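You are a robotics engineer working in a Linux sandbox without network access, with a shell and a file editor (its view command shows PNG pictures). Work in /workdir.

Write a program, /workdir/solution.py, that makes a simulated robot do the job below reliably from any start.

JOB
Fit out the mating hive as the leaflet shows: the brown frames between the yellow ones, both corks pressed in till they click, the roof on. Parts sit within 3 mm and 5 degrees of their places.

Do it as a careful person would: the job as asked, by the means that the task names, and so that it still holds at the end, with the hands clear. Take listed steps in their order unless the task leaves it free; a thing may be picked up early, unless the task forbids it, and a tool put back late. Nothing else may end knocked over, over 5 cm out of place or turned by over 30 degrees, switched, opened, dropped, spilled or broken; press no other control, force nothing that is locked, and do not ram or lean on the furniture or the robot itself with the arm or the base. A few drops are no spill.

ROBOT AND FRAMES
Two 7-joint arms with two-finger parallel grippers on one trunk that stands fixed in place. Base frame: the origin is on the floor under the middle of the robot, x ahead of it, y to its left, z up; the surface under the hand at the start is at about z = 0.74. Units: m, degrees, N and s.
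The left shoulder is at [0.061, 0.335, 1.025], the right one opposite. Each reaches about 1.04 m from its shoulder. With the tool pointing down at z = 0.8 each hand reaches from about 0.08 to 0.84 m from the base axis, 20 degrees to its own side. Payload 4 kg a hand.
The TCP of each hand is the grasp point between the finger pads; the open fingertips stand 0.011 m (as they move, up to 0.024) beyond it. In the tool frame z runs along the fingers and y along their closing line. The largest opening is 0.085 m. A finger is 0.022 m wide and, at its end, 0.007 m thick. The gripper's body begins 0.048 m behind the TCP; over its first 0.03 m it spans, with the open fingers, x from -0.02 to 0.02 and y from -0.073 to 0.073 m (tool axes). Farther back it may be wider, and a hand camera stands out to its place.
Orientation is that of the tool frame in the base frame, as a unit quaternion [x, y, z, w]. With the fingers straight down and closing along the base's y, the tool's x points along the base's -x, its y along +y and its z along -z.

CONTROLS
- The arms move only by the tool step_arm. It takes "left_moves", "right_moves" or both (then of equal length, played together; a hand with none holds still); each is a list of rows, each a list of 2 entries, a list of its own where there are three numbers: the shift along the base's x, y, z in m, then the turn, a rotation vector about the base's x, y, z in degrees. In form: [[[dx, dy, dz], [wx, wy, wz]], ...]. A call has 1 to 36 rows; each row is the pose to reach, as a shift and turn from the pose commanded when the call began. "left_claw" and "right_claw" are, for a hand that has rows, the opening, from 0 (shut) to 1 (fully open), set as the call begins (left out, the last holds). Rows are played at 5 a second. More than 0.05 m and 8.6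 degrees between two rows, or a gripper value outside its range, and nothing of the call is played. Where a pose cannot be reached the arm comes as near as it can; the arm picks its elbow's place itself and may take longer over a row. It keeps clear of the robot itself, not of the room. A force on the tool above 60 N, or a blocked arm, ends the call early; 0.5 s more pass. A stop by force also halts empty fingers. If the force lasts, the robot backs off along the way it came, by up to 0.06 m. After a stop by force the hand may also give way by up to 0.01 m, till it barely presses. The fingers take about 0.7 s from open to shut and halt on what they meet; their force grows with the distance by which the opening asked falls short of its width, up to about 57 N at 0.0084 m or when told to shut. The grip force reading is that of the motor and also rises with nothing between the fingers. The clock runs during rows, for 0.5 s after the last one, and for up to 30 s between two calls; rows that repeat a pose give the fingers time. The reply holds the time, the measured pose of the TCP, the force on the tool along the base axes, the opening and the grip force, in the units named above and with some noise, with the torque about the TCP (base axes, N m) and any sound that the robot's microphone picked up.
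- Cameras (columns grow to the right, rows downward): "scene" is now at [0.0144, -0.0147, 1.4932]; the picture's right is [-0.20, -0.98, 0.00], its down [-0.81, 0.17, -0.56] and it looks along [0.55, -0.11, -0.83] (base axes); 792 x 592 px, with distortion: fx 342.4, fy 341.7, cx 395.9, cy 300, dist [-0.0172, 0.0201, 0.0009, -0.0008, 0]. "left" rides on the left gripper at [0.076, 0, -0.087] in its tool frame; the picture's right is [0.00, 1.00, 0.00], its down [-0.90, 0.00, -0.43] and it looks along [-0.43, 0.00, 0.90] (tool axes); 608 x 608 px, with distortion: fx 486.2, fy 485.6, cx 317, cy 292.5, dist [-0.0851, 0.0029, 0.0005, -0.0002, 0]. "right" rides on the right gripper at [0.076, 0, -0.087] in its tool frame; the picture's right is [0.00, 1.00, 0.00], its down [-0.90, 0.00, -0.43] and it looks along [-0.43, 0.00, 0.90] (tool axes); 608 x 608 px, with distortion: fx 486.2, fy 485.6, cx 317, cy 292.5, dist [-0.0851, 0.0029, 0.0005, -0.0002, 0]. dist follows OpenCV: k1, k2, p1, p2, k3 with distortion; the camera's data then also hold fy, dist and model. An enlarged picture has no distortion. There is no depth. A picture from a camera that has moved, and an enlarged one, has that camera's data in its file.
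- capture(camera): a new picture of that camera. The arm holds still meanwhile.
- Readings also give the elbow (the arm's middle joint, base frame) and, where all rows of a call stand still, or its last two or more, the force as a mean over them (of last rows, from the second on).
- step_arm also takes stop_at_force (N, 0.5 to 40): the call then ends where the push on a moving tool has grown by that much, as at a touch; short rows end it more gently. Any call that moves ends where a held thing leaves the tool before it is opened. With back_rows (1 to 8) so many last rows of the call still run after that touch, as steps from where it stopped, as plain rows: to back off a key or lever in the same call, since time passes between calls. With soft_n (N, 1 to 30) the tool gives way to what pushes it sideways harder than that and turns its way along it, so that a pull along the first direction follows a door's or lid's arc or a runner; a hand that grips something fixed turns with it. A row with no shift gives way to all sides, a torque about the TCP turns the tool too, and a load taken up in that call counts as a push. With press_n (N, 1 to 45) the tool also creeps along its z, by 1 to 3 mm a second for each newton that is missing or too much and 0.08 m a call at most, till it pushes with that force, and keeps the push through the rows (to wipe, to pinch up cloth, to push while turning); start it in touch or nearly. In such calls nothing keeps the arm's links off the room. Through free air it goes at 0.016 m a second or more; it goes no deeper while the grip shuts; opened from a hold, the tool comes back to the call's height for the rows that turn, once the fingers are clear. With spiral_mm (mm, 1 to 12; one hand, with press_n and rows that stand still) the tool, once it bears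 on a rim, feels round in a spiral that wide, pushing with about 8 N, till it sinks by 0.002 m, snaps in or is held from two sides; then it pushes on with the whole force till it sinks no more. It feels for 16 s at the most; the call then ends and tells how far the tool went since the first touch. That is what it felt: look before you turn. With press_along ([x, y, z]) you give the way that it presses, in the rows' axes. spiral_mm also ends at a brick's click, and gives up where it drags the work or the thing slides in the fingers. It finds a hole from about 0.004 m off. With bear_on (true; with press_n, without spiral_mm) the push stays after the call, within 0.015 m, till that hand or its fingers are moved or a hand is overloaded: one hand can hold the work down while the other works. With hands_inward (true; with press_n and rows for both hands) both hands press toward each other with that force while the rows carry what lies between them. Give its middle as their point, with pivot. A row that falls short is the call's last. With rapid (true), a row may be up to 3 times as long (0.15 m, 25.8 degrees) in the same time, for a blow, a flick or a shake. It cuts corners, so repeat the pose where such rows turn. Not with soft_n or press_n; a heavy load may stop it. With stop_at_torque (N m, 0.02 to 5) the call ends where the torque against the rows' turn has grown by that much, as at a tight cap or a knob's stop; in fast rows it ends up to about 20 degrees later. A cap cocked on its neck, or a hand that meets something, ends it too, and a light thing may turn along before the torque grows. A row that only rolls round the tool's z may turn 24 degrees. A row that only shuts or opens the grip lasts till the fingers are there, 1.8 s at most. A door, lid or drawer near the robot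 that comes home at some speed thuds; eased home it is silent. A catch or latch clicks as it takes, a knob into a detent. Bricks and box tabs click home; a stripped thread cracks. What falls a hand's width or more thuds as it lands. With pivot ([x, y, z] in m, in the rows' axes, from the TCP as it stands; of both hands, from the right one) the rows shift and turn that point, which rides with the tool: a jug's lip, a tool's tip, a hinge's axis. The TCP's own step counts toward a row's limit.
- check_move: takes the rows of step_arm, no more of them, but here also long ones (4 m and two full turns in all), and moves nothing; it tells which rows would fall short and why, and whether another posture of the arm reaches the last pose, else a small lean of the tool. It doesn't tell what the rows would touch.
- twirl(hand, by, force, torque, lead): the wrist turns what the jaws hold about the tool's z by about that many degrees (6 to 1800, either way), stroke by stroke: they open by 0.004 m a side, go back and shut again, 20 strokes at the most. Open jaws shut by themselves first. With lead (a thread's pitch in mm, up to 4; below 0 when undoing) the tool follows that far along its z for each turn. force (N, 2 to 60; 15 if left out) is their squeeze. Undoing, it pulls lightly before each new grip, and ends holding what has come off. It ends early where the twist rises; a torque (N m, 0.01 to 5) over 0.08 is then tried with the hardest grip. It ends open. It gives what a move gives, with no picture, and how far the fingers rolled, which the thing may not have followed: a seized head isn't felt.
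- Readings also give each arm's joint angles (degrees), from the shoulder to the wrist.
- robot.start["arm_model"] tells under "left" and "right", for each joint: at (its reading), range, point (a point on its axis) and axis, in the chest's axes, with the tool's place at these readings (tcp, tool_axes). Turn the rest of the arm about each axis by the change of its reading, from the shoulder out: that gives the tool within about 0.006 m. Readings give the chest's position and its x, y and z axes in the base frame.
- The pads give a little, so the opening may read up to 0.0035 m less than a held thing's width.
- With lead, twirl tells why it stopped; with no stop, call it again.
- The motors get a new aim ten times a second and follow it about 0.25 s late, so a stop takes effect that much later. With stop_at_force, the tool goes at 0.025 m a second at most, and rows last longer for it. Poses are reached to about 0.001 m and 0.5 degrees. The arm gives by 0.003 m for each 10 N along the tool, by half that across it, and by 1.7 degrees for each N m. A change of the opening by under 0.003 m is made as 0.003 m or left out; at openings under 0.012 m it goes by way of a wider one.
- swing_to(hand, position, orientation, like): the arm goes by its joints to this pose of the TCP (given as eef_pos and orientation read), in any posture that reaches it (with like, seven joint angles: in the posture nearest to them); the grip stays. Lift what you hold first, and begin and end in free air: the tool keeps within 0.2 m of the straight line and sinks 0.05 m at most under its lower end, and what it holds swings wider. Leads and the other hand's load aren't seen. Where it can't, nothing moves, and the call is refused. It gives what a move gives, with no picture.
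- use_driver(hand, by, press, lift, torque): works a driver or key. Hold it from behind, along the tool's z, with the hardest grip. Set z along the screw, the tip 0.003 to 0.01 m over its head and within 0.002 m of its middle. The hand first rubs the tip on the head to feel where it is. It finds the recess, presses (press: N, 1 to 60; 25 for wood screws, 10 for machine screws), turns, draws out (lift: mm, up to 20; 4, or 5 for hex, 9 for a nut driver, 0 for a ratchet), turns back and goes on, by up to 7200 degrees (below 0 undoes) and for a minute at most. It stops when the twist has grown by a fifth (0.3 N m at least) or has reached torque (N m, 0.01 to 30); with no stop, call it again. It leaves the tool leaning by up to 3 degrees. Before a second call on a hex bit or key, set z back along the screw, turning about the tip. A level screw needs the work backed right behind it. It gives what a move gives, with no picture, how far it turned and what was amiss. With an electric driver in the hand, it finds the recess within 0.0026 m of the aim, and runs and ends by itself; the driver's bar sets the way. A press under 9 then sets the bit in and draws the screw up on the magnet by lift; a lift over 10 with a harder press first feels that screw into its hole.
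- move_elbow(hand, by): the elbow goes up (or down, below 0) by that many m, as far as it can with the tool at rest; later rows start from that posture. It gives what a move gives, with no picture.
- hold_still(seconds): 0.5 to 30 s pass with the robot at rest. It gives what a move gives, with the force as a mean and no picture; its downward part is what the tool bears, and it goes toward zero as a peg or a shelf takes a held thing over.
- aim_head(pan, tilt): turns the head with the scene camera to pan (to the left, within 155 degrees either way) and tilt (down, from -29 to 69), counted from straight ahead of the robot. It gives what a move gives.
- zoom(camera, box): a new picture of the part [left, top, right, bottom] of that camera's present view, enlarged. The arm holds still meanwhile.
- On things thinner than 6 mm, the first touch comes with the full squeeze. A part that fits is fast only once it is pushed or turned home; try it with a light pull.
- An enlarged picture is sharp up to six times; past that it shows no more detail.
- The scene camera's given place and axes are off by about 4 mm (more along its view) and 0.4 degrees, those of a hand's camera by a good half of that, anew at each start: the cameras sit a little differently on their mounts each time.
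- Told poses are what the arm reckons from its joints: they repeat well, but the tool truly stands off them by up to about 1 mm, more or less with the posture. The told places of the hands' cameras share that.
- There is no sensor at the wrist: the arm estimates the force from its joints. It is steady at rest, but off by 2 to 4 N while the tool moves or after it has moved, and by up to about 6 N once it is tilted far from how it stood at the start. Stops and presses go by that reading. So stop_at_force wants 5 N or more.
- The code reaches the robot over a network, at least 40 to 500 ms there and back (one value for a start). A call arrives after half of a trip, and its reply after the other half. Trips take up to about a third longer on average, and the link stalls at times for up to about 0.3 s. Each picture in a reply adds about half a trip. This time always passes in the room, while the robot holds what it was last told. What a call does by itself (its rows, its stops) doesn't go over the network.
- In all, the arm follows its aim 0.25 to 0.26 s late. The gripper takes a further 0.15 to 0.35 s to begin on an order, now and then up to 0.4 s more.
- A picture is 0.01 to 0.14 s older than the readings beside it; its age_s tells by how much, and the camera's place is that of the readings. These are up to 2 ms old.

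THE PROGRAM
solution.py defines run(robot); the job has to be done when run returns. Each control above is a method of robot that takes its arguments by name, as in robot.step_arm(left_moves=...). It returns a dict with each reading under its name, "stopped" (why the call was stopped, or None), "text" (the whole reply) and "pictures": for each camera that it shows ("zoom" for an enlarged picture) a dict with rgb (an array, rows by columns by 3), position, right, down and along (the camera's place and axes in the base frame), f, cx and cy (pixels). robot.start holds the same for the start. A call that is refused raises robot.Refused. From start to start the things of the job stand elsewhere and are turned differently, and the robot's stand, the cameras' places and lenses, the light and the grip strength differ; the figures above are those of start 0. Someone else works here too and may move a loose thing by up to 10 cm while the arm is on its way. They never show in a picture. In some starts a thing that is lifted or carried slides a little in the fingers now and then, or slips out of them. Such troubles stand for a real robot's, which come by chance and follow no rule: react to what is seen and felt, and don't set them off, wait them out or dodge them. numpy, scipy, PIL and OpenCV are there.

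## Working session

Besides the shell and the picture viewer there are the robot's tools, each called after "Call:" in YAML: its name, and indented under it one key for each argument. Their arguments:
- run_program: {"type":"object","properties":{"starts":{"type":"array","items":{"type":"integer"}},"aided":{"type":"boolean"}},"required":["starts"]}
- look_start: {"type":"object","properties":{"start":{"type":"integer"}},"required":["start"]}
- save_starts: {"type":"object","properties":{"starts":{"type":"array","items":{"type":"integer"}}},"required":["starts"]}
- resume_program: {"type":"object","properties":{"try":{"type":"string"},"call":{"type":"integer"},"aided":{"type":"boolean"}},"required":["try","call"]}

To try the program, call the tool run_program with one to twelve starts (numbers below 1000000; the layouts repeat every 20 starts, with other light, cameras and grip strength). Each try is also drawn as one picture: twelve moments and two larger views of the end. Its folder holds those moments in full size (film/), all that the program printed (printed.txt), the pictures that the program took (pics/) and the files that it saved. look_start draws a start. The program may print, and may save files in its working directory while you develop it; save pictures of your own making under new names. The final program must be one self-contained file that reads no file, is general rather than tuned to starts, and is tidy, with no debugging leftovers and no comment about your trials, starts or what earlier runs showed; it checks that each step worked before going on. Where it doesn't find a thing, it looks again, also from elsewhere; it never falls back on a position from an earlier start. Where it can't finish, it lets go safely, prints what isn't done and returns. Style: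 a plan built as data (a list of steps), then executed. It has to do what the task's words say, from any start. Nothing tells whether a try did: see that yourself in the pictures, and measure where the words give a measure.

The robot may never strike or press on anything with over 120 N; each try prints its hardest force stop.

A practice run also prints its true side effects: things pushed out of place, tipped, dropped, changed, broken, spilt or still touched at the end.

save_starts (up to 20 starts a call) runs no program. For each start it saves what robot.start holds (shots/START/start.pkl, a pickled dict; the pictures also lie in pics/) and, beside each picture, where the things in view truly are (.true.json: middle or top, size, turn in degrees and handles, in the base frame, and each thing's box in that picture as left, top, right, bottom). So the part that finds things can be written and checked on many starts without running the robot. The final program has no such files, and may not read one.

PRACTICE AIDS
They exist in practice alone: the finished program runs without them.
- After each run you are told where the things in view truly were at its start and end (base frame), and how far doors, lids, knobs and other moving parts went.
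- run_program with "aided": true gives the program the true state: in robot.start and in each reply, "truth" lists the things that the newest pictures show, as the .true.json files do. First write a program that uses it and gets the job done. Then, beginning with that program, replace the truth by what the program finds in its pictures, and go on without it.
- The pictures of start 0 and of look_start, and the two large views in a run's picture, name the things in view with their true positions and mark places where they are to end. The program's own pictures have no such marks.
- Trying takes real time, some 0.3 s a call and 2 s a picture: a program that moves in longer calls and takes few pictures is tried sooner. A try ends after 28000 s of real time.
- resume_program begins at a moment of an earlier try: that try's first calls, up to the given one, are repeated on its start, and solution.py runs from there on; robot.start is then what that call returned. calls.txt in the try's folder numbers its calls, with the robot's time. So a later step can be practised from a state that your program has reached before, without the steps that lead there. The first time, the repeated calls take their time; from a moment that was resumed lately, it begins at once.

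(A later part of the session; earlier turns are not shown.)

```bash
cd /workdir && cat src/10_geometry.py src/20_models.py
```

```text
"""Fit out the mating hive as its leaflet shows.

Every thing is a small model of convex solids.  Things are found by matching these models to the
cameras' pictures, grasps are chosen by reach and clearance, and the plan at the end of this file is
carried out step by step, each step being checked by eye before the next one begins.
"""
import itertools
from collections import Counter
from contextlib import suppress
from dataclasses import dataclass, field
from functools import cached_property, lru_cache

import cv2
import numpy as np
from scipy.spatial import ConvexHull
from scipy.spatial.transform import Rotation

MM = 0.001
TABLE = 0.74
UP = np.array([0.0, 0.0, 1.0])


# ---------------------------------------------------------------------------------------------
# Poses (4 x 4 matrices; lengths in m, angles in degrees)
# ---------------------------------------------------------------------------------------------

def pose(position=(0, 0, 0), rotation=None):
    T = np.eye(4)
    T[:3, 3] = position
    if rotation is not None:
        T[:3, :3] = rotation
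    return T


def shift(x=0.0, y=0.0, z=0.0):
    return pose((x, y, z))


def turn(axis, degrees):
    return pose(rotation=Rotation.from_euler(axis, degrees, degrees=True).as_matrix())


def inverse(T):
    return pose(-T[:3, :3].T @ T[:3, 3], T[:3, :3].T)


def apply(T, points):
    return np.asarray(points) @ T[:3, :3].T + T[:3, 3]


def twist(T):
    """Shift and rotation vector (radians) of a pose, as six numbers."""
    return np.r_[T[:3, 3], Rotation.from_matrix(T[:3, :3]).as_rotvec()]


def untwist(six):
    return pose(six[:3], Rotation.from_rotvec(six[3:]).as_matrix())


def adjoint(T):
    """The matrix that turns a twist in a pose's own frame into the same twist in the outer frame."""
    carry = np.zeros((6, 6))
    carry[:3, :3] = carry[3:, 3:] = T[:3, :3]
    carry[:3, 3:] = np.cross(T[:3, 3], T[:3, :3].T).T
    return carry


def apart(A, B):
    """Distance and angle between two poses."""
    six = twist(inverse(A) @ B)
    return np.linalg.norm(six[:3]), np.degrees(np.linalg.norm(six[3:]))


def heading(vector):
    return np.degrees(np.arctan2(vector[1], vector[0]))


def wrap(degrees):
    return (degrees + 180.0) % 360.0 - 180.0


def unit(v):
    v = np.asarray(v, float)
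    return v / np.maximum(np.linalg.norm(v, axis=-1, keepdims=True), 1e-12)


# ---------------------------------------------------------------------------------------------
# Solids and shapes
# ---------------------------------------------------------------------------------------------

class Solid:
    """A convex piece of one paint, given by its corners in mm; its edges may be rounded."""

    def __init__(self, corners, paint, rounded=0.0):
        self.corners = np.array(corners, float) * MM
        self.paint = paint
        self.rounded = rounded * MM
        equations = ConvexHull(self.corners).equations
        self.planes = equations[np.sort(np.unique(equations.round(6) + 0.0, axis=0, return_index=True)[1])]
        on = np.abs(self.corners @ self.planes[:, :3].T + self.planes[:, 3]) < 1e-7
        self.edges = []
        for a, b in itertools.combinations(range(len(self.planes)), 2):
            ends = self.corners[on[:, a] & on[:, b]]
            if len(ends) == 2:
                self.edges.append([ends[0], ends[1], self.planes[a, :3], self.planes[b, :3]])

    def unpainted_at(self, T):
        return Solid(apply(T, self.corners) / MM, "any", self.rounded / MM)


def box(x, y, z, paint, rounded=0.0):
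    return Solid(list(itertools.product(x, y, z)), paint, rounded)


def prism(axis, span, outline, paint, rounded=0.0):
    """An outline in the two other axes, drawn out along one axis."""
    return Solid([np.insert(np.array(p, float), "xyz".index(axis), s) for p in outline for s in span], paint, rounded)


def barrel(rings, paint, at=(0, 0), rounded=0.0, sides=24):
    """An upright round piece through rings of (radius, height)."""
    angles = np.arange(sides) * 2 * np.pi / sides
    return Solid([(at[0] + r * np.cos(a), at[1] + r * np.sin(a), z) for r, z in rings for a in angles], paint, rounded)


class Shape:
    """The solids of one thing, in its own frame."""

    def __init__(self, solids, grain=8.0):
        self.solids, self.grain = solids, grain * MM
        self.edges = np.array([edge for s in solids for edge in s.edges])
        self.rounded = np.array([s.rounded for s in solids for _ in s.edges])
        self.corners = np.vstack([s.corners for s in solids])
        self.low, self.high = self.corners.min(0), self.corners.max(0)
        self.middle = (self.low + self.high) / 2
        self.radius = np.linalg.norm(self.corners - self.middle, axis=1).max()

    @cached_property
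    def skeleton(self):
        """Points along all edges, no more than the grain apart, and the middle of each solid."""
        points = np.vstack([np.linspace(a, b, int(np.linalg.norm(b - a) / self.grain) + 2) for a, b, _, _ in self.edges]
                           + [s.corners.mean(0) for s in self.solids])
        return points[np.unique((points / (2 * MM)).round(), axis=0, return_index=True)[1]]

    @cached_property
    def steady_sides(self):
        """The directions that may point down when the shape rests on a level top, the steadiest first."""
        centre = np.average([s.corners.mean(0) for s in self.solids], 0, [ConvexHull(s.corners).volume for s in self.solids])
        faces = ConvexHull(self.corners).equations
        heights = -(faces[:, :3] @ centre + faces[:, 3])
        feet = centre + heights[:, None] * faces[:, :3]
        steady = (feet @ faces[:, :3].T + faces[:, 3]).max(1) < 0.02 * MM
        return faces[steady, :3][np.argsort(heights[steady])]

    @cached_property
    def hull(self):
        """Planes that enclose the whole shape."""
        normals = unit([n for n in itertools.product((-1, 0, 1), repeat=3) if any(n)])
        normals = np.vstack([normals, self.solids[0].planes[:, :3]]) if len(self.solids) == 1 else normals
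        return np.c_[normals, -(self.corners @ normals.T).max(0)]

    def hull_distance(self, points):
        return (points @ self.hull[:, :3].T + self.hull[:, 3]).max(1)

    def distance(self, points):
        """A lower bound of each point's distance from the shape; below zero inside it."""
        return np.min([(points @ s.planes[:, :3].T + s.planes[:, 3]).max(1) for s in self.solids], axis=0)


def clearance(bodies, obstacles, fine=True):
    """The least room between two lists of (shape, pose), up to 30 mm; by their hulls unless fine."""
    least = 30 * MM
    for (shape, T), (other, U) in itertools.product(bodies, obstacles):
        if np.linalg.norm(apply(T, shape.middle) - apply(U, other.middle)) > shape.radius + other.radius + least:
            continue
        for a, b, relative in ((shape, other, inverse(U) @ T), (other, shape, inverse(T) @ U)):
            points = apply(relative, a.skeleton)
            rough = b.hull_distance(points)
            if rough.min() < least:
                least = min(least, b.distance(points[rough < least]).min() if fine or b is shape else rough.min())
    return least


def lowest(bodies):
    return min(apply(T, shape.corners)[:, 2].min() for shape, T in bodies)


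def lying(shape, down):
    """The pose of a shape that rests on the plane z = 0 with one side down, its middle over the origin."""
    rotation = pose(rotation=Rotation.align_vectors([-UP], [down])[0].as_matrix())
    middle = apply(rotation, shape.middle)
    return shift(-middle[0], -middle[1], -lowest([(shape, rotation)])) @ rotation


def settled(shape, T):
    """The pose in which a leaning shape comes to rest on the table once its prop is gone."""
    down = min(shape.steady_sides @ T[:3, :3].T, key=lambda side: side[2])
    rotation = pose(rotation=Rotation.align_vectors([-UP], [down])[0].as_matrix() @ T[:3, :3])
    spot = apply(T, shape.middle) - apply(rotation, shape.middle)
    return shift(*spot[:2], TABLE - lowest([(shape, rotation)])) @ rotation


# ---------------------------------------------------------------------------------------------
# The things (sizes in mm; origin at the middle of the underside, z up as the thing is fitted)
# ---------------------------------------------------------------------------------------------

# Each paint's tint when dull and when vivid, and how far a picture may stray from that.
PAINT_TABLE = {
    "any": ((0.0, 0.0), (0.1, 0.1), 99.0),
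    "metal": ((0.0, 0.0), (0.1, 0.1), 99.0),
    "wood": ((0.18, -0.22), (0.5, -0.78), 0.17),
    "blue": ((0.05, -0.15), (-0.25, 0.22), 0.15),
    "green": ((-0.22, -0.5), (-0.45, -0.95), 0.18),
    "moss": ((-0.04, -0.15), (-0.3, -0.36), 0.12),
    "red": ((0.65, -0.1), (1.3, -0.45), 0.22),
    "yellow": ((0.2, -0.95), (0.4, -1.45), 0.18),
    "brown": ((0.2, -0.12), (0.6, -0.55), 0.18),
    "paper": ((0.02, -0.02), (0.15, -0.2), 0.12),
}
TABLE_TINT = np.array([0.35, -0.42])
PAINTS = list(PAINT_TABLE)
PAINT_TINTS = np.array([row[:2] for row in PAINT_TABLE.values()])
PAINT_SPREAD = np.array([row[2] for row in PAINT_TABLE.values()])

BOTH = (-1, 1)
HIVE_NOTCHES = (-84, -48, -12, 24)
HOLDER_NOTCHES = (-90, -40, 10, 60)
GRID_IN_HOLDER = shift(103 * MM, 0, 12 * MM) @ turn("y", -1.3)


def castellation(notches, first, last):
    """The teeth between the notches in which frames hang, along both long sides."""
    starts, ends = [first] + [x + 11 for x in notches], [x - 11 for x in notches] + [last]
    return [prism("y", (k * 60, k * 66), [(a, 112), (b, 112), (b, 120), (b - 2 * (b != last), 124),
                                          (a + 2 * (a != first), 124), (a, 120)], "wood")
            for k in BOTH for a, b in zip(starts, ends)]


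def hive_shape():
    """The entrance is in the wall toward -y, the feeder's end is toward +x."""
    solids = [box((-114.5, 114.5), (-72, 72), (0, 12), "wood", 0.3), box((-80, 20), (-104, -72), (0, 12), "wood", 1.0),
              box((-49, -11), (-72.2, -72), (12, 21.7), "any")]
    for k in BOTH:
        post = [(-30 + k * x, z) for x, z in ((25.8, 12), (33, 12), (33, 47.6), (27.8, 47.6), (25.8, 43.5))]
        solids += [box((k * 102.6, k * 114.5), (-72, 72), (12, 124), "blue", 0.5),
                   box((-102.6, 102.6), (k * 66, k * 72), (12, 124), "blue", 0.5),
                   box((-102.6, 102.6), (k * 60, k * 66), (12, 112), "wood"),
                   box((-30 + k * 20, -30 + k * 33), (-79.8, -77.7), (12, 43.5), "metal", 0.3),
                   prism("y", (-77.7, -72), post, "metal")]
        solids += [box((47 + j * 2.7, 47 + j * 7.7), (k * 55, k * 60), (12, 112), "wood") for j in BOTH]
    return Shape(solids + castellation(HIVE_NOTCHES, -102.6, 102.6))


def holder_shape():
    solids = [box((-120, 120), (-72, 72), (0, 12), "wood", 1.0)]
    for k in BOTH:
        solids += [box((-120, 80), (k * 66, k * 72), (112, 124), "wood", 0.5),
                   box((-120, 80), (k * 60, k * 72), (96, 112), "wood", 0.5),
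                   box((-120, -106), (k * 60, k * 72), (12, 96), "wood", 0.5),
                   box((66, 80), (k * 60, k * 72), (12, 96), "wood", 0.5),
                   box((103 + k * 3, 103 + k * 12), (-44, 44), (12, 40), "wood", 0.7)]
    return Shape(solids + castellation(HOLDER_NOTCHES, -120, 80))


def frame_shape(paint, comb):
    return Shape([box((-10, 10), (-65, 65), (92, 102), "wood", 0.7), box((-6, 6), (-20, 20), (102, 102.2), paint),
                  box((-9, 9), (-53, 53), (0, 6), "wood", 0.5), box((-comb, comb), (-47, 47), (6, 92), paint)]
                 + [box((-9, 9), (k * 47, k * 53), (6, 92), "wood", 0.5) for k in BOTH])


def grid_shape():
    return Shape([box((-4, 4), (-53, 53), (98, 110), "wood", 0.7), box((-2, 2), (-50.5, 50.5), (0, 6), "metal", 0.3)]
                 + [box((-2, 2), (k * 50.5, k * 59), (0, 98), "metal", 0.3) for k in BOTH])


def gate_shape():
    """The back, which slides on the hive's wall, is at y = 0."""
    return Shape([box((-25, 25), (-4, 0), (8, 62), "red"), box((-7, 7), (-22, -4), (44, 61.8), "red", 1.5)]
                 + [box((k * a, k * b), (-4, 0), (0, 8), "red") for k in BOTH for a, b in ((4, 8), (16, 25))])


def feeder_shape():
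    solids = [box((-19.4, 19.4), (-55.5, 55.5), (0, 3), "green")]
    for k in BOTH:
        solids += [prism("z", (0, 100), [(k * 19.4, -58), (k * 19.4, 58), (k * 22, 55), (k * 22, -55)], "green", 0.5),
                   box((-19.4, 19.4), (k * 55.5, k * 58), (0, 100), "green", 0.5),
                   box((-19.4, 19.4), (k * 28.2, k * 32.1), (3, 100), "green", 0.3)]
    return Shape(solids)


def float_shape():
    return Shape([box((-17, 17), (-26, 26), (0, 11), "wood", 1.0), barrel([(3, 11), (3, 87)], "any", sides=16),
                  barrel([(7, 87), (7, 102)], "red", rounded=1.0, sides=16)])


def board_shape():
    return Shape([box((-114.5, 114.5), (-72, 72), (0, 8), "wood"), box((-40, 40), (-7, 7), (8, 24), "wood", 1.5)]
                 + [barrel([(12.6, 8), (12.6, 8.1)], "any", at=(k * 79, 0)) for k in BOTH])


def cork_shape():
    return Shape([barrel([(16.5, 8), (16.5, 22)], "brown", rounded=1.0),
                  barrel([(9.7, 0), (12.4, 3.4), (12.4, 8)], "wood")])


def roof_shape():
    solids = [box((-132.5, 132.5), (-8, 8), (62, 83), "moss", 1.5)]
    for k in BOTH:
        solids += [box((k * 116.5, k * 124.5), (-82, 82), (0, 28), "blue", 0.5),
                   box((-116.5, 116.5), (k * 74, k * 82), (0, 28), "blue", 0.5),
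                   prism("x", (k * 116.5, k * 124.5), [(-82, 28), (82, 28), (0, 62)], "blue"),
                   prism("x", (-132.5, 132.5), [(0, 68.4), (0, 63), (k * 91.5, 27), (k * 92, 32.3)], "moss", 0.3)]
    return Shape(solids)


def rest_shape():
    return Shape([box((-35, 35), (-25, 25), (0, 8), "wood", 1.0)]
                 + [box((-35, 35), (k * 2.8, k * 14), (8, 26), "wood", 0.7) for k in BOTH])


def leaflet_shape():
    return Shape([prism("x", (-210, 210), [(-96, 2), (-93, 0), (41, 263), (38, 265)], "paper")])


def fingertip(gap):
    """How far the fingertips stand beyond the TCP at an opening."""
    return np.sqrt((57.5 * MM) ** 2 - (gap / 2 - 5.5 * MM) ** 2) - 33.5 * MM


@lru_cache(maxsize=None)
def gripper_shapes(gap_mm):
    """The fingers and the rest of a hand, in the tool's frame."""
    tip, half = fingertip(gap_mm * MM) / MM, gap_mm / 2
    fingers = []
    body = [box((-19, 19), (-39, 39), (-105, -62), "any"), box((-19, 19), (-22, 22), (-62, -47), "any"),
            barrel([(39, -102), (39, -150), (47, -330)], "any", sides=10), box((-54, -30), (-19, 19), (-121, -84), "any"),
            prism("y", (-14, 14), [(61, -97), (88, -85), (98, -107), (72, -120)], "any"),
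            box((30, 70), (-8, 8), (-127, -104), "any"), box((30, 80), (-46, 46), (-172, -142), "any")]
    for k in BOTH:
        pad = [(half, tip), (half + 7, tip), (half + 9, tip - 10), (half + 11, tip - 38), (half, tip - 38)]
        links = [(half, tip - 38), (half + 12, tip - 38), (half + 33, tip - 46), (62 + gap_mm / 6, -72 - gap_mm / 6),
                 (56 + gap_mm / 6, -82 - gap_mm / 6), (10, -88), (5, -78)]
        fingers += [prism("x", (-11, 11), [(k * y, z) for y, z in pad], "any"),
                    prism("x", (-14, 14), [(k * y, z) for y, z in links], "any")]
    return Shape(fingers, grain=4.0), Shape(body)


def gripper(tool, gap_mm):
    return [(shape, tool) for shape in gripper_shapes(round(gap_mm))]


@lru_cache(maxsize=None)
def link_shape(length):
    return Shape([barrel([(52, -50), (52, length / MM + 50)], "any", sides=8)])


@dataclass(frozen=True)
class Hold:
    """A way to pinch a thing: where, across what (mm), and from which side the fingers come.

    The fingertips reach `bite` beyond the point and stand `play` wider before and after.  The hand may
    swing about the closing line by each of `tilts` (the first is best), and about the upright by `spins`.
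    It may also come askew by `swivels`, and the thing then turns most of the way as the fingers shut.
    They are told to go `squeeze` short of the width; with no squeeze, their tips only bear on the thing.
    """
    point: tuple
    across: tuple
    width: float
    bite: float
    play: float
    tilts: tuple
    spins: tuple = (0,)
    swivels: tuple = (0,)
    toward: tuple = (0, 0, -1)
    cost: float = 0.0
    tilt_cost: float = 1.0
    squeeze: float = np.inf

    def grasps(self):
        for spin, flip, tilt in itertools.product(self.spins, BOTH, self.tilts):
            y, z = flip * apply(turn("z", spin), self.across), unit(self.toward)
            pinch = pose(np.array(self.point) * MM, np.column_stack([np.cross(y, z), y, z])) @ turn("y", tilt)
            tool = pinch @ shift(z=self.bite * MM - fingertip(self.width * MM))
            yield Grasp(self, pinch, tool, self.cost + self.tilt_cost * ((tilt - self.tilts[0]) / 35) ** 2)


@dataclass(eq=False)
class Grasp:
    """One way to take a hold: the pose of the pinch and of the tool in the thing's frame."""
    hold: Hold
    pinch: np.ndarray
    tool: np.ndarray
    cost: float

    def askew(self, degrees):
        """A turn of the hand about the pinch, in the thing's frame."""
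        point = self.pinch[:3, 3]
        return pose(point, Rotation.from_rotvec(np.radians(degrees) * unit(self.hold.toward)).as_matrix()) @ pose(-point)

    def clears(self, shape):
        """Whether the open hand can come in along its fingers without touching the thing."""
        hands = [gripper(self.tool @ shift(z=-back * MM), self.hold.width + self.hold.play) for back in (0, 12, 25)]
        return all(clearance([body], [(shape, np.eye(4))]) > room * MM for hand in hands for body, room in zip(hand, (1, 4)))


@dataclass(eq=False)
class Kind:
    """A sort of thing: its shape, the turn after which it looks the same, and how it is held.

    The spare holds serve when it has fallen over or lies in a tight spot, and by the drags it can be drawn over
    the table.  `down` is the side on which it is laid out.
    """
    shape: Shape
    symmetry: int
    holds: tuple = ()
    spare_holds: tuple = ()
    drags: tuple = ()
    stands: bool = True
    down: tuple = (0, 0, -1)
    headings: tuple = None

    @cached_property
    def turns(self):
        return [turn("z", angle) for angle in range(0, 360, self.symmetry or 20)]

    @cached_property
    def grasps(self):
        return [grasp for hold in self.holds for grasp in hold.grasps() if grasp.clears(self.shape)]

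    @cached_property
    def all_grasps(self):
        return self.grasps + [grasp for hold in self.spare_holds for grasp in hold.grasps() if grasp.clears(self.shape)]

    def resting_on(self, sides):
        """The poses with each of the sides down, without those that look the same."""
        kept = []
        for side in sides:
            if all(apply(alike, side) @ other < np.cos(np.radians(11)) for alike in self.turns for other in kept):
                kept.append(side)
        return [lying(self.shape, side) for side in kept]

    @cached_property
    def lies(self):
        """The ways in which it can rest on the table, the usual one first."""
        return self.resting_on([unit(self.down), *self.shape.steady_sides])

    @cached_property
    def attitudes(self):
        """All ways in which it can lean, some 15 degrees apart."""
        heights, angles = np.linspace(-1, 1, 600), np.arange(600) * np.pi * (3 - np.sqrt(5))
        radii = np.sqrt(1 - heights ** 2)
        return self.resting_on([*self.shape.steady_sides, *np.c_[radii * np.cos(angles), radii * np.sin(angles), heights]])


def tilts(best, most, step=10):
    return (best,) + tuple(t for t in range(-most, most + 1, step) if t != best)


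def across(axis, width, bite, *points, play=12, step=15, spins=(0,), cost=1.0):
    """Holds across one of a thing's axes, to be taken from whichever side leaves the hand room."""
    return tuple(Hold(point, tuple(np.eye(3)["xyz".index(axis)]), width, bite, play, tuple(range(0, 360, step)), spins,
                      toward=(-1, 0, 0) if axis == "z" else (0, 0, -1), cost=1.0 + cost, tilt_cost=0.0) for point in points)


def drags(point, toward, width, *lines):
    """Holds in which the fingertips, set apart along one of the lines, bear on a face."""
    return tuple(Hold(point, line, width, -2 - 11 * np.sin(np.radians(tilt)), 0, (tilt, -tilt), toward=toward,
                      cost=tilt / 15, tilt_cost=0.0, squeeze=0) for line in lines for tilt in (0, 15, 30))


FRAME_DRAGS = drags((10, 0, 51), (-1, 0, 0), 84, (0, 0, 1))
FRAME_HOLDS = (Hold((0, 0, 97), (1, 0, 0), 20, 6, 10, tilts(0, 40)),
               Hold((0, 0, 99), (1, 0, 0), 20, 4, 10, tilts(0, 40), cost=0.5))
FRAME_SPARES = (across("x", 20, 6, (0, 0, 97), (0, 52, 97)) + across("x", 20, 4, (0, 0, 99), play=5, cost=2.0)
                + across("x", 18, 7, (0, 48, 50), (0, 45, 8), (0, 0, 4))
                + across("z", 10, 6, (0, 65.5, 97), cost=1.5) + across("z", 10, 4, (0, 68.5, 97), cost=2.5)
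                + across("y", 6, -3, (0, 50, 50), step=90) + across("z", 6, -3, (0, 0, 3), step=90))

HIVE = Kind(hive_shape(), 360,
            tuple(Hold((x, k * 66, 118), (0, 1, 0), 12, bite, 12, tilts(0, 20), cost=cost)
                  for k in BOTH for x, bite, cost in ((0, 16, 0.0), (-30, 16, 0.2), (80, 4, 2.0)))
            + tuple(Hold((k * 108.5, 0, 118), (1, 0, 0), 12, bite, 12, tilts(0, 20), cost=cost)
                    for k in BOTH for bite, cost in ((16, 0.5), (4, 2.0))))
HOLDER = Kind(holder_shape(), 360, tuple(Hold((x, k * 66, 112), (0, 1, 0), 12, 10, 12, tilts(0, 20), cost=abs(x) / 80)
                                         for k in BOTH for x in (-65, -15, 35)))
BROWN_FRAME = Kind(frame_shape("brown", 8.5), 180, FRAME_HOLDS, FRAME_SPARES, FRAME_DRAGS, stands=False)
YELLOW_FRAME = Kind(frame_shape("yellow", 1.4), 180, FRAME_HOLDS, FRAME_SPARES, FRAME_DRAGS, stands=False)
GRID = Kind(grid_shape(), 180, (Hold((0, 0, 104), (1, 0, 0), 8, 10, 14, tilts(-10, 50)),),
            across("x", 8, 6, (0, 0, 104), (0, 42, 104)) + across("x", 4, 8, (0, 54, 50), (0, 50, 8), (0, 0, 4))
            + tuple(Hold((0, y, 104), (-0.208, 0, 0.978), 12, 0, 9, (0,), toward=(-0.978, 0, -0.208), cost=5.0, squeeze=2.7)
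                    for y in (35, -35)),
            drags((2, 0, 55), (-1, 0, 0), 50, (0, 0, 1), (0, 1, 0)), stands=False)
GATE = Kind(gate_shape(), 360,
            (Hold((0, -18, 53), (1, 0, 0), 14, 6, 12, tilts(-10, 50)),)
            + tuple(Hold((0, -2, z), (1, 0, 0), 50, bite, play, tilts(0, 40, 8), swivels=(0, 12, -12, 24, -24),
                         toward=(0, -0.92, -0.39), cost=cost)
                    for z, bite, play, cost in ((44, 7, 14, 0.0), (30, 6, 10, 0.5), (53, 5, 10, 0.6))),
            across("x", 14, 5, (0, -15, 53), (0, -18, 53)) + across("x", 50, 5, (0, -2, 14), (0, -2, 33), (0, -2, 53), cost=1.5)
            + across("y", 4, 8, (0, -2, 14), (17, -2, 28), (-17, -2, 28)) + across("z", 18, 5, (0, -16, 53), cost=1.5),
            stands=False, down=(0, -0.922, -0.388))
FEEDER = Kind(feeder_shape(), 180, (Hold((0, 30.1, 92), (0, 1, 0), 4, 8, 10, tilts(0, 16, 8)),),
              across("y", 4, 3, (0, 30.1, 93), (0, 56.7, 93), step=10)
              + across("y", 4, 1, *[(-9, y, 94) for y in (30.1, -30.1, 56.7, -56.7)], step=10, cost=1.5)
              + across("x", 44, 8, (0, 0, 88), (0, 0, 12), (0, 42, 50), (0, 42, 86), (0, 42, 14)),
              drags((22, 0, 50), (-1, 0, 0), 54, (0, 0, 1), (0, 1, 0)))
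FLOAT = Kind(float_shape(), 180, (Hold((0, 0, 94.5), (1, 0, 0), 14, 7, 14, tilts(-10, 40), tuple(range(0, 180, 30))),),
             across("x", 14, 3.5, (0, 0, 94.5), spins=(0, 45, 90, 135)) + across("x", 6, 4, (0, 0, 50), spins=(0, 90), cost=1.5)
             + across("x", 34, 5, (0, 15, 5.5)) + across("y", 52, 5, (7, 0, 5.5)))
BOARD = Kind(board_shape(), 180, (Hold((0, 0, 19), (0, 1, 0), 14, 4, 16, tilts(0, 40)),),
             across("y", 14, 2, (0, 0, 19), (30, 0, 19)) + across("z", 8, 10, (0, 60, 4), (102, 40, 4), (102, -40, 4), cost=2.0))
CORK = Kind(cork_shape(), 0, (Hold((0, 0, 16), (1, 0, 0), 33, 3.5, 14, tilts(0, 20)),),
            across("x", 33, 4, (0, 0, 15), spins=(0, 90)) + across("z", 22, 6, (0, 0, 11), step=90, cost=1.5))
ROOF = Kind(roof_shape(), 180, (Hold((0, 0, 76), (0, 1, 0), 16, 5, 16, tilts(0, 30)),),
            across("y", 16, 3, (0, 0, 76), (50, 0, 76)) + across("y", 8, 6, (0, 78, 6), cost=2.0)
            + across("x", 8, 6, (120.5, 0, 6), cost=3.0))
REST = Kind(rest_shape(), 180)
LEAFLET = Kind(leaflet_shape(), 360, headings=(-125, -55))
```

```bash
cd /workdir && cat src/40_arm.py
```

```text
# ---------------------------------------------------------------------------------------------
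# The arms
# ---------------------------------------------------------------------------------------------

UPPER_ARM, FOREARM, WRIST_TO_TCP = 0.4208, 0.3143, 0.309
FULL_GAP = 0.085
MOST_ROWS = 36
CAMERA_IN_TOOL = shift(0.076, 0, -0.087) @ turn("y", -25.5) @ turn("z", 90)


class Trouble(Exception):
    """Something did not go as planned; the step may be tried again."""


def pointing_down(camera_side, tilt=0.0):
    """A tool pose whose camera lies toward the given heading; a tilt swings the fingers that way too."""
    return turn("z", camera_side) @ turn("x", 180) @ turn("y", tilt)


def raised(T, by):
    return shift(z=by) @ T


class Hand:
    """One arm with its gripper."""

    def __init__(self, rig, name):
        self.rig, self.name = rig, name
        self.side = 1 if name == "left" else -1
        self.shoulder = np.array(rig.reading["chest position"]) + (0.06, 0.33 * self.side, 0)
        self.home = shift(0.28, 0.55 * self.side, 1.12) @ pointing_down(20 * self.side)
        self.aim = self.pose
        self.grip = None

    def read(self, what):
        return np.array(self.rig.reading[f"{self.name}_{what}"], float)

    @property
    def pose(self):
        return pose(self.read("eef_pos"), Rotation.from_quat(self.read("orientation")).as_matrix())

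    @property
    def gap(self):
        return float(self.read("finger_gap"))

    @property
    def force(self):
        return np.linalg.norm(self.read("wrist_force"))

    @property
    def holding(self):
        """Whether the fingers stand as far apart as the part that they took is wide."""
        return self.grip is not None and self.grip.spans(self.gap)

    def bodies(self):
        """Shapes and poses of the gripper and the arm, for working out what they hide."""
        T = self.pose
        joints = [self.shoulder, self.read("elbow"), T[:3, 3] - WRIST_TO_TCP * T[:3, 2]]
        links = [(link_shape(length), pose(a, Rotation.align_vectors([b - a], [UP])[0].as_matrix()))
                 for a, b, length in zip(joints, joints[1:], (UPPER_ARM, FOREARM))]
        return [(shape, T) for shape in gripper_shapes(round(self.gap / MM))] + links

    def posture(self, T):
        """The joint angles for a tool pose with the elbow straight up, and the wrist's distance from the shoulder."""
        wrist = T[:3, 3] - WRIST_TO_TCP * T[:3, 2] - self.shoulder
        span = np.linalg.norm(wrist)
        bent = np.clip(span, 0.2, UPPER_ARM + FOREARM - 1e-4)
        around = np.arctan2(wrist[1], wrist[0])
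        lean = np.arccos(wrist[2] / span) - np.arccos((UPPER_ARM ** 2 + bent ** 2 - FOREARM ** 2) / (2 * UPPER_ARM * bent))
        elbow = np.pi - np.arccos((UPPER_ARM ** 2 + FOREARM ** 2 - bent ** 2) / (2 * UPPER_ARM * FOREARM))
        (c, s), (cf, sf) = ((np.cos(a), np.sin(a)) for a in (around, lean + elbow))
        R = np.array([[c * cf, s * cf, -sf], [-s, c, 0], [c * sf, s * sf, cf]]) @ T[:3, :3]
        joints = np.degrees([-around, lean, 0, elbow, np.arctan2(R[1, 2], R[0, 2]),
                             np.arccos(np.clip(R[2, 2], -1, 1)), np.arctan2(-R[2, 1], R[2, 0])])
        joints[::2] *= self.side
        return joints, span

    def strain(self, T):
        """How near the arm comes to its limits at a pose: zero when at ease, infinite when out of reach."""
        joints, span = self.posture(T)
        shares = np.array([(span - 0.64) / 0.078, (0.33 - span) / 0.068, (joints[5] - 100) / 13, (35 - joints[5]) / 22,
                           (abs(joints[6]) - 125) / 38, (abs(joints[4]) - 80) / 50])
        return np.inf if shares.max() > 1 else float((np.maximum(shares, 0) ** 2).sum())

    def reaches(self, T):
        joints, span = self.posture(T)
        return 0.25 < span < 0.728 and 5 < joints[5] < 118

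    def line(self, start, goal, step=0.04, turn_step=8.0):
        """Poses along a straight line, turning the way round that the last joint allows."""
        def poses(count, roll):
            rotation = Rotation.from_matrix(start[:3, :3].T @ goal[:3, :3]).as_rotvec()
            return [pose(start[:3, 3] + share * (goal - start)[:3, 3],
                         start[:3, :3] @ (Rotation.from_rotvec(share * rotation) * Rotation.from_rotvec(share * roll * UP)).as_matrix())
                    for share in np.linspace(0, 1, count + 1)]

        last_joint = [self.posture(T)[0][6] for T in poses(8, 0.0)]
        roll = self.side * np.radians(last_joint[-1] - np.unwrap(last_joint, period=360)[-1])
        trial = poses(12, roll)
        distance, angle = 12 * np.max([apart(a, b) for a, b in zip(trial, trial[1:])], axis=0)
        return poses(int(max(distance / step, angle / turn_step)) + 1, roll)[1:]

    def follow(self, poses, **options):
        """Pass through poses.  Gives the reply of the last call; a stopped call is the last.

        Rows count from the pose last commanded, so that is kept track of, and drawn toward the measured one.
        """
        for first in range(0, len(poses), MOST_ROWS):
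            batch = poses[first:first + MOST_ROWS]
            rows = [[(T - self.aim)[:3, 3].tolist(),
                     Rotation.from_matrix(T[:3, :3] @ self.aim[:3, :3].T).as_rotvec(degrees=True).tolist()] for T in batch]
            reply = self.rig.call("step_arm", **{f"{self.name}_moves": rows}, **options)
            miss = twist(inverse(batch[-1]) @ self.pose)
            if reply["stopped"]:
                self.aim = self.pose
                break
            trust = 0.0 if self.force > 7 else 1.0 if np.linalg.norm(miss[:3]) > 5 * MM else 0.2
            self.aim = batch[-1] @ untwist(trust * miss)
        return reply

    def move(self, *goals, step=0.04):
        """Go through free air along straight lines."""
        stops = [self.aim, *goals]
        reply = self.follow([T for a, b in zip(stops, stops[1:]) for T in self.line(a, b, step)])
        if not reply["stopped"] and 2 * MM < apart(self.pose, goals[-1])[0] < 0.03:
            self.aim = self.pose
            reply = self.follow(self.line(self.aim, goals[-1], step))
        distance, angle = apart(self.pose, goals[-1])
        if reply["stopped"] or distance > 8 * MM or angle > 3:
            raise Trouble(f"the {self.name} hand did not get where it should ({reply['stopped'] or 'out of reach'})")

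    def feel(self, *goals, force=8.0):
        """Go along straight lines, slowly near their ends, until something pushes back.  Tells whether it did."""
        poses = []
        for start, goal in zip((self.aim,) + goals, goals):
            line = self.line(start, goal, 1.5 * MM, 1.5)
            poses += [T for i, T in enumerate(line) if i < 8 or i >= len(line) - 6 or i % 3 == 0]
        return bool(self.follow(poses, stop_at_force=force)["stopped"])

    def wipe(self, goal):
        """Bear down on what lies just under the fingertips, and take it along to a goal."""
        self.follow([self.aim] * 6 + self.line(self.aim, goal, 6 * MM, 5), press_n=12, press_along=[0, 0, -1])
        self.aim = self.pose

    def lift(self, height):
        """Go straight up, gently at first."""
        gentle = raised(self.aim, min(height, 0.02))
        reply = self.follow(self.line(self.aim, gentle, 0.005) + self.line(gentle, raised(self.aim, height), 0.02))
        if reply["stopped"]:
            raise Trouble(f"the {self.name} hand was stopped on its way up ({reply['stopped']})")

    def set_gap(self, gap):
        self.follow([self.aim], **{f"{self.name}_claw": float(np.clip(gap / FULL_GAP, 0, 1))})

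    def swing_home(self):
        """Go to the resting pose by the joints, which also brings the elbow back to straight up."""
        self.rig.call("swing_to", hand=self.name, position=self.home[:3, 3].tolist(),
                      orientation=Rotation.from_matrix(self.home[:3, :3]).as_quat().tolist(),
                      like=self.posture(self.home)[0].tolist())
        self.aim = self.pose


class Rig:
    """The robot: its latest readings, its hands and its cameras."""

    def __init__(self, robot):
        self.robot = robot
        self.reading = robot.start
        self.sounds = ""
        self.hands = [Hand(self, "left"), Hand(self, "right")]
        self.mounts = {name: Mount() for name in ("scene", "left", "right")}
        self.scene = View("scene", robot.start["pictures"]["scene"], self.mounts["scene"])

    def call(self, control, **arguments):
        try:
            reply = getattr(self.robot, control)(**arguments)
        except self.robot.Refused as refusal:
            raise Trouble(f"{control} was refused: {refusal}") from None
        self.sounds += str(reply.get("heard", ""))
        if "left_eef_pos" in reply:
            self.reading = reply
        return reply

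    @property
    def clicked(self):
        return "snap" in self.sounds or "click" in self.sounds

    def capture(self, camera):
        self.call("hold_still", seconds=0.5)
        return self.view(camera, self.call("capture", camera=camera)["pictures"][camera])

    def zoom(self, point, radius):
        """An enlarged scene picture that reaches `radius` above and below a point."""
        size = self.scene.size
        half = size / size[1] * radius * self.scene.focal[1] / apply(inverse(self.scene.pose), point)[2]
        half = np.clip(half, size / 12, size / 2)
        centre = np.clip(self.scene.project(np.array(point)), half, size - half)
        box = np.r_[centre - half, centre + half].round().astype(int).tolist()
        return self.view("scene", self.call("zoom", camera="scene", box=box)["pictures"]["zoom"])

    def view(self, camera, picture):
        view = View(camera, picture, self.mounts[camera])
        for hand in self.hands:
            view.blockers += hand.bodies()
            if hand.name == camera:
                view.told[:3, 3] = apply(hand.pose, CAMERA_IN_TOOL[:3, 3])
        return view
```

```bash
cd /workdir && cat src/50_world.py src/58_bench.py
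```

```text
# ---------------------------------------------------------------------------------------------
# Where things are
# ---------------------------------------------------------------------------------------------

FAINT, CONVINCING, PLAIN, BEYOND_DOUBT = 0.18, 0.33, 0.44, 0.55
BENEFIT_OF_DOUBT = 0.1


class Thing:
    """A thing that lies flat on the table (in one of its lies), leans anywhere, or has a carrier (a hand or a thing)."""

    def __init__(self, name, kind):
        self.name, self.kind, self.shape = name, kind, kind.shape
        self.carrier = None
        self.offset = None
        self.lie = kind.lies[0]
        self.lost = False
        self.seat = None
        self.haunts = []
        self.backdrop = None
        self.failures = Counter()
        self.slid = np.zeros(3)

    @property
    def known(self):
        return self.offset is not None and (not isinstance(self.carrier, Thing) or self.carrier.known)

    @property
    def pose(self):
        return self.offset if self.carrier is None else self.carrier.pose @ self.offset

    @pose.setter
    def pose(self, T):
        self.offset = T if self.carrier is None else inverse(self.carrier.pose) @ T

    @property
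    def held(self):
        return isinstance(self.carrier, Hand)

    @property
    def stack(self):
        """The thing itself and those that bear it, down to the one on the table or in a hand."""
        return [self] + (self.carrier.stack if isinstance(self.carrier, Thing) else [])

    def pass_to(self, carrier):
        T = self.pose
        self.carrier = carrier
        self.pose = T

    @property
    def middle(self):
        return apply(self.pose, self.shape.middle)

    @property
    def fitted(self):
        return self.carrier is self.seat.base and not self.lost and self.seat.is_filled_by(self)

    @property
    def flat(self):
        return self.carrier is None and self.lie is not None

    def cost_of(self, grasp):
        """What speaks against a grasp: its own cost, and that it or its like has failed on this thing."""
        return grasp.cost / 2 + (self.failures[grasp] + self.failures[grasp.hold] ** 2) / 4

    def on_table(self, spread, height=0.7):
        """The thing's pose as an unknown, given that it rests on the table."""
        flat = self.pose @ inverse(self.lie)
        expected = shift(*flat[:2, 3], TABLE) @ turn("z", heading(flat[:, 0])) @ self.lie
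        yaw = np.degrees(spread * MM / self.shape.radius) if self.kind.symmetry or abs(self.lie[2, 2]) < 0.99 else 0.01
        tilt = np.degrees(0.3 * MM / self.shape.radius)
        return Unknown(self, "offset", (spread, spread, height, tilt, tilt, yaw), inverse(self.lie), expected)

    def unknown(self):
        """The thing's pose as an unknown, with the freedom that the table, the fingers or its seat leave it."""
        if self.flat:
            return self.on_table(6)
        if not self.held:
            mm, degrees = (2, 1.5) if self.carrier else (10, 8)
            return Unknown(self, "offset", (mm, mm, mm, degrees, degrees, degrees if self.kind.symmetry else 0.01),
                           pose(self.shape.middle))
        grip = self.carrier.grip
        skew = 5 if grip.swivel else 0.7
        spin = 4 if len(grip.grasp.hold.spins) > 1 else skew
        return Unknown(self, "offset", (3, 0.4, 3, skew, 4, spin), grip.grasp.pinch, grip.in_hand)


def placed(things):
    return [(thing.shape, thing.pose) for thing in things]


def evidence(thing, views, others, matches):
    """How well the views bear out that the thing is where it is taken to be, from 0 to 1."""
    share, count = agreement(matches, 1.0)
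    return share * min(1.0, count / 30) * paint_agreement(thing, views, others) ** 0.5


def learn_cast(views, others):
    """The table's tint is known, so what a camera makes of it gives that camera's colour cast."""
    tints = []
    spots = np.array([(x, y, TABLE) for x in np.arange(0.3, 0.8, 0.01) for y in np.arange(-0.5, 0.5, 0.01)])
    for view in views:
        local = apply(inverse(view.pose), spots)
        local = local[view.inside(view.pixels(local)) & (local[:, 2] > 0.1)]
        _, body, _, _ = cast_rays(view.pose, local / local[:, 2:], [(t.shape, t.pose) for t in others] + view.blockers)
        if np.any(body < 0):
            tints.extend(tint(view.colours(view.pixels(local[body < 0])[None])[0]))
    if len(tints) > 100:
        views[0].mount.cast = np.median(tints, axis=0) - TABLE_TINT


@dataclass
class Sighting:
    """Where a thing may be, and the evidence for that."""
    score: float = 0.0
    pose: np.ndarray = None
    lie: np.ndarray = None

    def __lt__(self, other):
        return self.score + 0.03 * (self.lie is not None) < other.score + 0.03 * (other.lie is not None)


class Search:
    """A search of a patch for a thing of a shape, among other things whose places are known."""

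    def __init__(self, thing, shape, views, others, patch, change):
        self.kind, self.shape, self.views, self.others = thing.kind, shape, views, others
        self.patch, self.change = patch, change
        self.novelties = {view: novelty(view, others) for view in views}

    def room(self, T):
        """How far the shape at a pose is from what is nearest to it; below zero where it would cut into it."""
        return min(lowest([(self.shape, T)]) - TABLE, clearance([(self.shape, T)], placed(self.others)))

    def tried(self, T, lie, roughness=(), views=None):
        trial = Thing("", self.kind)
        trial.shape, trial.offset, trial.lie = self.shape, T, lie
        near = [view for view in views or self.views if view.inside(view.project(trial.middle), -60)]
        for tolerances in (roughness + (2,), (1.2, 0.7)):
            matches = fit([trial], near, [trial.unknown()], self.others, tolerances)
        for match in matches:
            column, row = match.start.round().astype(int).T
            match.line.weights *= self.novelties[match.view][row, column]
        score = evidence(trial, near, self.others, matches)
        if self.change:
            allowed = self.change.allows(apply(trial.pose, self.shape.skeleton))
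            score *= np.minimum(allowed / Change.UNSEEN, 1).mean() ** 2
            score *= min(1.0, 0.7 + 0.45 * self.change.explained_by(self.shape, trial.pose))
        return Sighting(score, trial.pose, lie)

    def best(self, sightings):
        """The best of some sightings; one that floats, cuts into a neighbour or is a twin seen again counts less."""
        twins = [other.middle for other in self.others if abs(other.shape.radius - self.shape.radius) < 1 * MM]
        sightings = [s for s in sightings if s.score > 0.1
                     and all(np.linalg.norm(apply(s.pose, self.shape.middle) - twin) > 15 * MM for twin in twins)]
        for sighting in sightings:
            sighting.score *= np.exp(-(max(abs(self.room(sighting.pose)) / MM - 3, 0) / 10) ** 2)
        return max(sightings, default=Sighting())

    def yaws(self, lie, cell):
        first, last = self.kind.headings or (0, self.kind.symmetry if abs(lie[2, 2]) > 0.999 else 360)
        return np.linspace(first, last, int(np.radians(last - first) * self.shape.radius / (2 * cell)) + 1, endpoint=False)

    def at(self, places, likely=False):
        """The best sighting round some poses; where it is likely to be, it gets the benefit of the doubt."""
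        best = self.best(self.tried(T, None, (4,)) for T in places)
        if likely and best.score and min(apart(T, best.pose)[0] for T in places) < 6 * MM:
            best.score += BENEFIT_OF_DOUBT
        return best

    def on_table(self, lies, charted=None):
        """Try some lies all over the patch, in the given views or else in all of them."""
        cell = float(np.clip(self.shape.radius / 22, 2 * MM, 5 * MM))
        chart = Chart(charted or self.views, self.novelties, self.change, self.patch, self.shape, cell)
        best = self.best(self.tried(T, lie, (1.2 * cell / MM, 0.7 * cell / MM)) for lie in lies
                         for _, T in chart.search(lie, TABLE, self.yaws(lie, cell), 5) if self.room(T) > -12 * MM)
        if best.pose is None or self.kind.headings:
            return best
        return max(best, self.best([self.tried(best.pose @ inverse(best.lie) @ turn("z", 180) @ best.lie, best.lie)]))

    def anyhow(self, view):
        """Try all attitudes and heights in one view, and the likeliest of them in all views."""
        cell = max(2 * MM, self.shape.radius / 16)
        chart = Chart([view], self.novelties, self.change, self.patch, self.shape, cell)
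        hints = [hint for lie in self.kind.attitudes for height in (0.0, 0.042, 0.084, 0.126)
                 for hint in chart.search(lie, TABLE + height, self.yaws(lie, cell), 2)]
        likely = (T for _, T in sorted(hints, key=lambda hint: -hint[0]) if abs(self.room(T)) < 25 * MM)
        rough = [self.tried(T, None, (1.5 * cell / MM, cell / MM), [view]) for T in itertools.islice(likely, 220)]
        distinct = []
        for sighting in sorted(rough, reverse=True):
            if all(np.any(np.array(apart(sighting.pose, T)) > (4 * MM, 3)) for T in distinct):
                distinct.append(sighting.pose)
        return self.best(self.tried(T, None, (5, 3)) for T in distinct[:16])


# ---------------------------------------------------------------------------------------------
# Keeping track of the table
# ---------------------------------------------------------------------------------------------

COARSE, FINE = (4.0, 2.0, 1.0, 0.5, 0.3), (1.5, 0.8, 0.4, 0.3)
SURVEY = [((x, y, TABLE + 0.05), radius) for x, radius in ((0.33, 0.22), (0.72, 0.25)) for y in (0.44, 0, -0.44)]
TOUR = [(x, y, TABLE) for x in (0.69, 0.4) for y in (0.0, 0.38, -0.38)]
SCENE_NUDGE, HAND_NUDGE = (1.0, 1.0, 1.5, 0.05, 0.05, 0.05), (0.4, 0.4, 0.4, 0.04, 0.04, 0.04)
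SCENE_MOUNT, HAND_MOUNT = (4, 4, 7, 0.4, 0.4, 0.4), (3, 3, 4, 0.3, 0.3, 0.3)


def around(point, reach):
    return np.array(point[:2]) - reach, np.array(point[:2]) + reach


class Bench:
    """The things on the table, and the ways of seeing where they are."""

    def __init__(self, rig, things):
        self.rig, self.things = rig, things
        self.area = None

    def others(self, *but, even_lost=False):
        """The things whose places are known, without the given ones and what those bear."""
        return [thing for thing in self.things if thing.known and not set(but) & set(thing.stack)
                and (even_lost or not any(bearer.lost for bearer in thing.stack))]

    def laden(self, thing):
        """The shape of a thing together with all that it bears."""
        def solids(bearer, T):
            return [solid for part in self.things if part.carrier is bearer and not part.lost
                    for solid in [s.unpainted_at(T @ part.offset) for s in part.shape.solids] + solids(part, T @ part.offset)]

        load = solids(thing, np.eye(4))
        return Shape(thing.shape.solids + load) if load else thing.shape

    def travel(self, hand, goal):
        """Take a hand and its load to a pose in free air, over everything else."""
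        if np.any(np.array(apart(hand.aim, goal)) > (2 * MM, 1)):
            load = [thing for thing in self.things if thing.carrier is hand]
            obstacles = placed(self.others(*load, even_lost=True))
            hand.move(*way(hand, goal, [(thing.shape, thing.offset) for thing in load], obstacles))

    def park(self, *but):
        """Get the hands out of the way, except the given ones."""
        for hand in self.rig.hands:
            if hand not in but and apart(hand.pose, hand.home)[0] > 0.02:
                self.travel(hand, hand.home)
                if hand.grip is None:
                    hand.swing_home()

    def overlook(self, point, distance, hand=None, side=0):
        """A picture of a point from above, by the given hand or else by the nearest empty one."""
        def vantage(tilt, turned):
            T = pointing_down(heading(point - hand.shoulder) + turned, tilt)
            return pose(point - apply(T @ CAMERA_IN_TOOL, (0, 0, distance))) @ T

        point = np.array(point)
        hand = hand or min(self.rig.hands, key=lambda h: (h.grip is not None, np.linalg.norm(point - h.shoulder)))
        stances = [(abs(tilt - 12) / 40 + abs(less) / 60, vantage(tilt, side * (1 - less / 90)))
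                   for tilt in range(-4, 50, 8) for less in (0, 30, 60)]
        self.park(hand)
        self.travel(hand, min(stances, key=lambda stance: stance[0] + hand.strain(stance[1]))[1])
        if hand.grip is None and hand.gap < FULL_GAP - 5 * MM:
            hand.set_gap(FULL_GAP)
        return self.rig.capture(hand.name)

    def overview(self):
        self.park()
        return self.rig.capture("scene")

    def survey(self):
        self.park()
        return [self.rig.zoom(point, radius) for point, radius in SURVEY]

    def measure(self, things, views, tolerances=FINE, more=()):
        """Fit things to views.  Gives the evidence for each."""
        for view in views:
            view.nudge = np.eye(4)
        unknowns = [thing.unknown() for thing in things] + list(more)
        unknowns += [Unknown(view, "nudge", SCENE_NUDGE if view.camera == "scene" else HAND_NUDGE) for view in views]
        rest = [thing for thing in self.others() if thing not in things]
        matches = fit(things, views, unknowns, rest, tolerances)
        return [evidence(thing, views, [t for t in rest + things if t is not thing], [m for m in matches if m.thing is thing])
                for thing in things]

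    def best_fit(self, things, views, guesses):
        """Fit things from each guess (the first thing's pose, tolerances) until one is beyond doubt; keep the best."""
        start, results = [thing.offset for thing in things], []
        for T, tolerances in guesses:
            for thing, offset in zip(things, start):
                thing.offset = offset
            things[0].pose = T
            results.append((self.measure(things, views, tolerances), [thing.pose for thing in things]))
            if min(results[-1][0]) > BEYOND_DOUBT:
                break
        scores, poses = max(results, key=lambda result: sum(result[0]))
        scores = [score + BENEFIT_OF_DOUBT * isinstance(thing.carrier, Thing) for thing, score in zip(things, scores)]
        for thing, T, offset, score in zip(things, poses, start, scores):
            thing.offset = offset
            if score > CONVINCING:
                thing.pose = T
        return scores

    def search(self, thing, views, patch, change=None):
        return Search(thing, self.laden(thing), views, self.others(thing), patch, change)

    def accept(self, thing, sighting, better_than=CONVINCING):
        """Take a thing to be where it was sighted, if the evidence is good enough.  Tells whether it is."""
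        if sighting.score > better_than:
            thing.carrier, thing.offset, thing.lie, thing.lost = None, sighting.pose, sighting.lie, False
        return sighting.score > better_than

    def shows(self, view, thing):
        """Whether a view would show a fair bit of a thing's outline."""
        return Match(thing, view, placed(self.others(thing)), 1 * MM).count > 30

    def confirm(self, thing, views):
        """Measure a thing, and what it rests in, in fresh views; if it has been moved, search round about."""
        things = thing.stack[::-1]
        base = things[0]
        scores = self.best_fit(things, views, [(base.pose, FINE), (base.pose, COARSE)])
        if scores[0] < BEYOND_DOUBT and base.flat:
            sighting = self.search(base, views[:1], around(base.middle, 0.13)).on_table([base.lie])
            if self.accept(base, sighting, max(CONVINCING, scores[0] + 0.08)):
                scores = self.best_fit(things, views, [(base.pose, FINE)])
        if scores[-1] < CONVINCING:
            doubtful = next(t for t, score in zip(things, scores) if score < CONVINCING)
            doubtful.lost = True
            raise Trouble(f"the {doubtful.name} is not where it was")

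    def sight(self, thing, views, fresh, patch, change, hint=None):
        """The best sighting of a thing in a patch: where it has been or belongs, on the table, or leaning anywhere."""
        search = self.search(thing, views, patch, change)
        best = max(search.at([base.pose @ offset for base, offset in thing.haunts], likely=True),
                   *(search.on_table(thing.kind.lies if thing.seat else [thing.lie], [view]) for view in fresh))
        if not thing.seat:
            return best
        best = max(best, search.at([T for T in (best.pose, hint) if T is not None]))
        if best.score > BEYOND_DOUBT + 0.15 * (hint is not None):
            return best
        return max(best, *(search.anyhow(view) for view in fresh))

    def look_for(self, thing, point, change):
        """Look for a thing round a point, and then closely at what may be it.  Gives the best sighting."""
        point = np.array([*point[:2], TABLE + 0.04])
        self.park()
        views = [self.rig.zoom(point, 0.22), self.overlook(point, 0.44)]
        for other in self.others(thing):
            if other.flat and np.linalg.norm(other.middle - point) < 0.25:
                self.best_fit([other], views, [(other.pose, FINE), (other.pose, COARSE)])
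        sighting = self.sight(thing, views, views, around(point, 0.18), change)
        if sighting.score < FAINT:
            return sighting
        middle = apply(sighting.pose, thing.shape.middle)
        views.append(self.overlook(middle, 0.26 + thing.shape.radius / 2, side=70))
        return self.sight(thing, views, views[-1:], around(middle, 0.04), change, sighting.pose)

    def recover(self, thing):
        """Find a thing that has fallen, been moved or is hidden: at the likely places first, then everywhere."""
        def elsewhere():
            lies = thing.kind.lies if thing.known and thing.seat else thing.kind.lies[:1]
            sighting = self.search(thing, self.survey(), WHOLE_TABLE, change).on_table(lies)
            if sighting.score > FAINT:
                yield sighting.pose[:3, 3]
            yield from (other.middle for other in self.others(thing) if other.kind in (HIVE, HOLDER))
            yield from TOUR

        likely, change, best = [thing.middle] if thing.known else [], None, Sighting()
        if thing.backdrop:
            before, former = thing.backdrop
            change = Change(before, self.overview(), (thing.shape, former), placed(self.others(thing)))
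            likely = list(itertools.islice(change.centres(thing.shape.radius), 3)) + likely
        for number, point in enumerate(likely):
            if best.score < PLAIN and all(np.linalg.norm((point - other)[:2]) > 0.08 for other in likely[:number]):
                best = max(best, self.look_for(thing, point, change))
        if not self.accept(thing, best) and not any(self.accept(thing, self.look_for(thing, p, change)) for p in elsewhere()):
            raise Trouble(f"the {thing.name} is nowhere to be seen")

    def locate(self, things, views):
        """Find things as they are laid out: with the scene camera, or else with the hands' cameras."""
        def missing():
            return [thing for thing in things if thing.lost or not thing.known]

        for thing in missing():
            self.accept(thing, self.search(thing, views, WHOLE_TABLE).on_table(thing.kind.lies[:1]))
        for point in TOUR:
            if missing():
                view = self.overlook(point, 0.46)
                for thing in missing():
                    self.accept(thing, self.search(thing, [view], around(point, 0.28)).on_table(thing.kind.lies[:1]))

    def calibrate(self, hand, hive):
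        """Learn how a hand's camera truly sits, from three sides of the hive."""
        views = [self.overlook(hive.middle, 0.34, hand, side) for side in (-75, 0, 75)]
        learn_cast(views, self.others())
        mount, results = views[0].mount, []
        for start in (hive.pose, hive.pose @ turn("z", 180)):
            hive.pose, mount.error = start, np.eye(4)
            self.measure([hive], views, (8.0, 6.0) + COARSE, [Unknown(mount, "error", HAND_MOUNT)])
            results.append((min(self.measure([hive], [view], FINE[-1:])[0] for view in views), hive.pose, mount.error))
        score, hive.pose, mount.error = max(results, key=lambda result: result[0])
        if score < CONVINCING:
            hive.lost, mount.error = True, np.eye(4)
            raise Trouble("the hive is not where it was")

    def calibrate_scene(self, hive):
        """Learn how the scene camera truly sits, now that the hands have measured the hive."""
        self.park()
        view = self.rig.zoom(hive.middle, 0.15)
        view.mount.error = np.eye(4)
        matches = fit([hive], [view], [Unknown(view.mount, "error", SCENE_MOUNT)], self.others(hive), (8.0, 6.0) + COARSE)
        if evidence(hive, [view], self.others(hive), matches) < CONVINCING or apart(np.eye(4), view.mount.error)[1] > 1.5:
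            hive.lost, view.mount.error = True, np.eye(4)
            raise Trouble("the hive is not where it was")

    def tell_apart(self, frames, views):
        """Give the frames, brown ones first, the places in the holder at which their labels are least yellow."""
        def blueness(offset):
            label = apply(frames[0].carrier.pose @ offset, [(0, y * MM, 102 * MM) for y in range(-15, 16, 5)])
            view = min(views, key=lambda v: np.abs(v.project(label[3]) / v.size - 0.5).max())
            return np.median(view.tint(view.colours(view.project(label)[None]))[0, :, 1])

        for frame, offset in zip(frames, sorted((frame.offset for frame in frames), key=blueness, reverse=True)):
            frame.offset = offset
```

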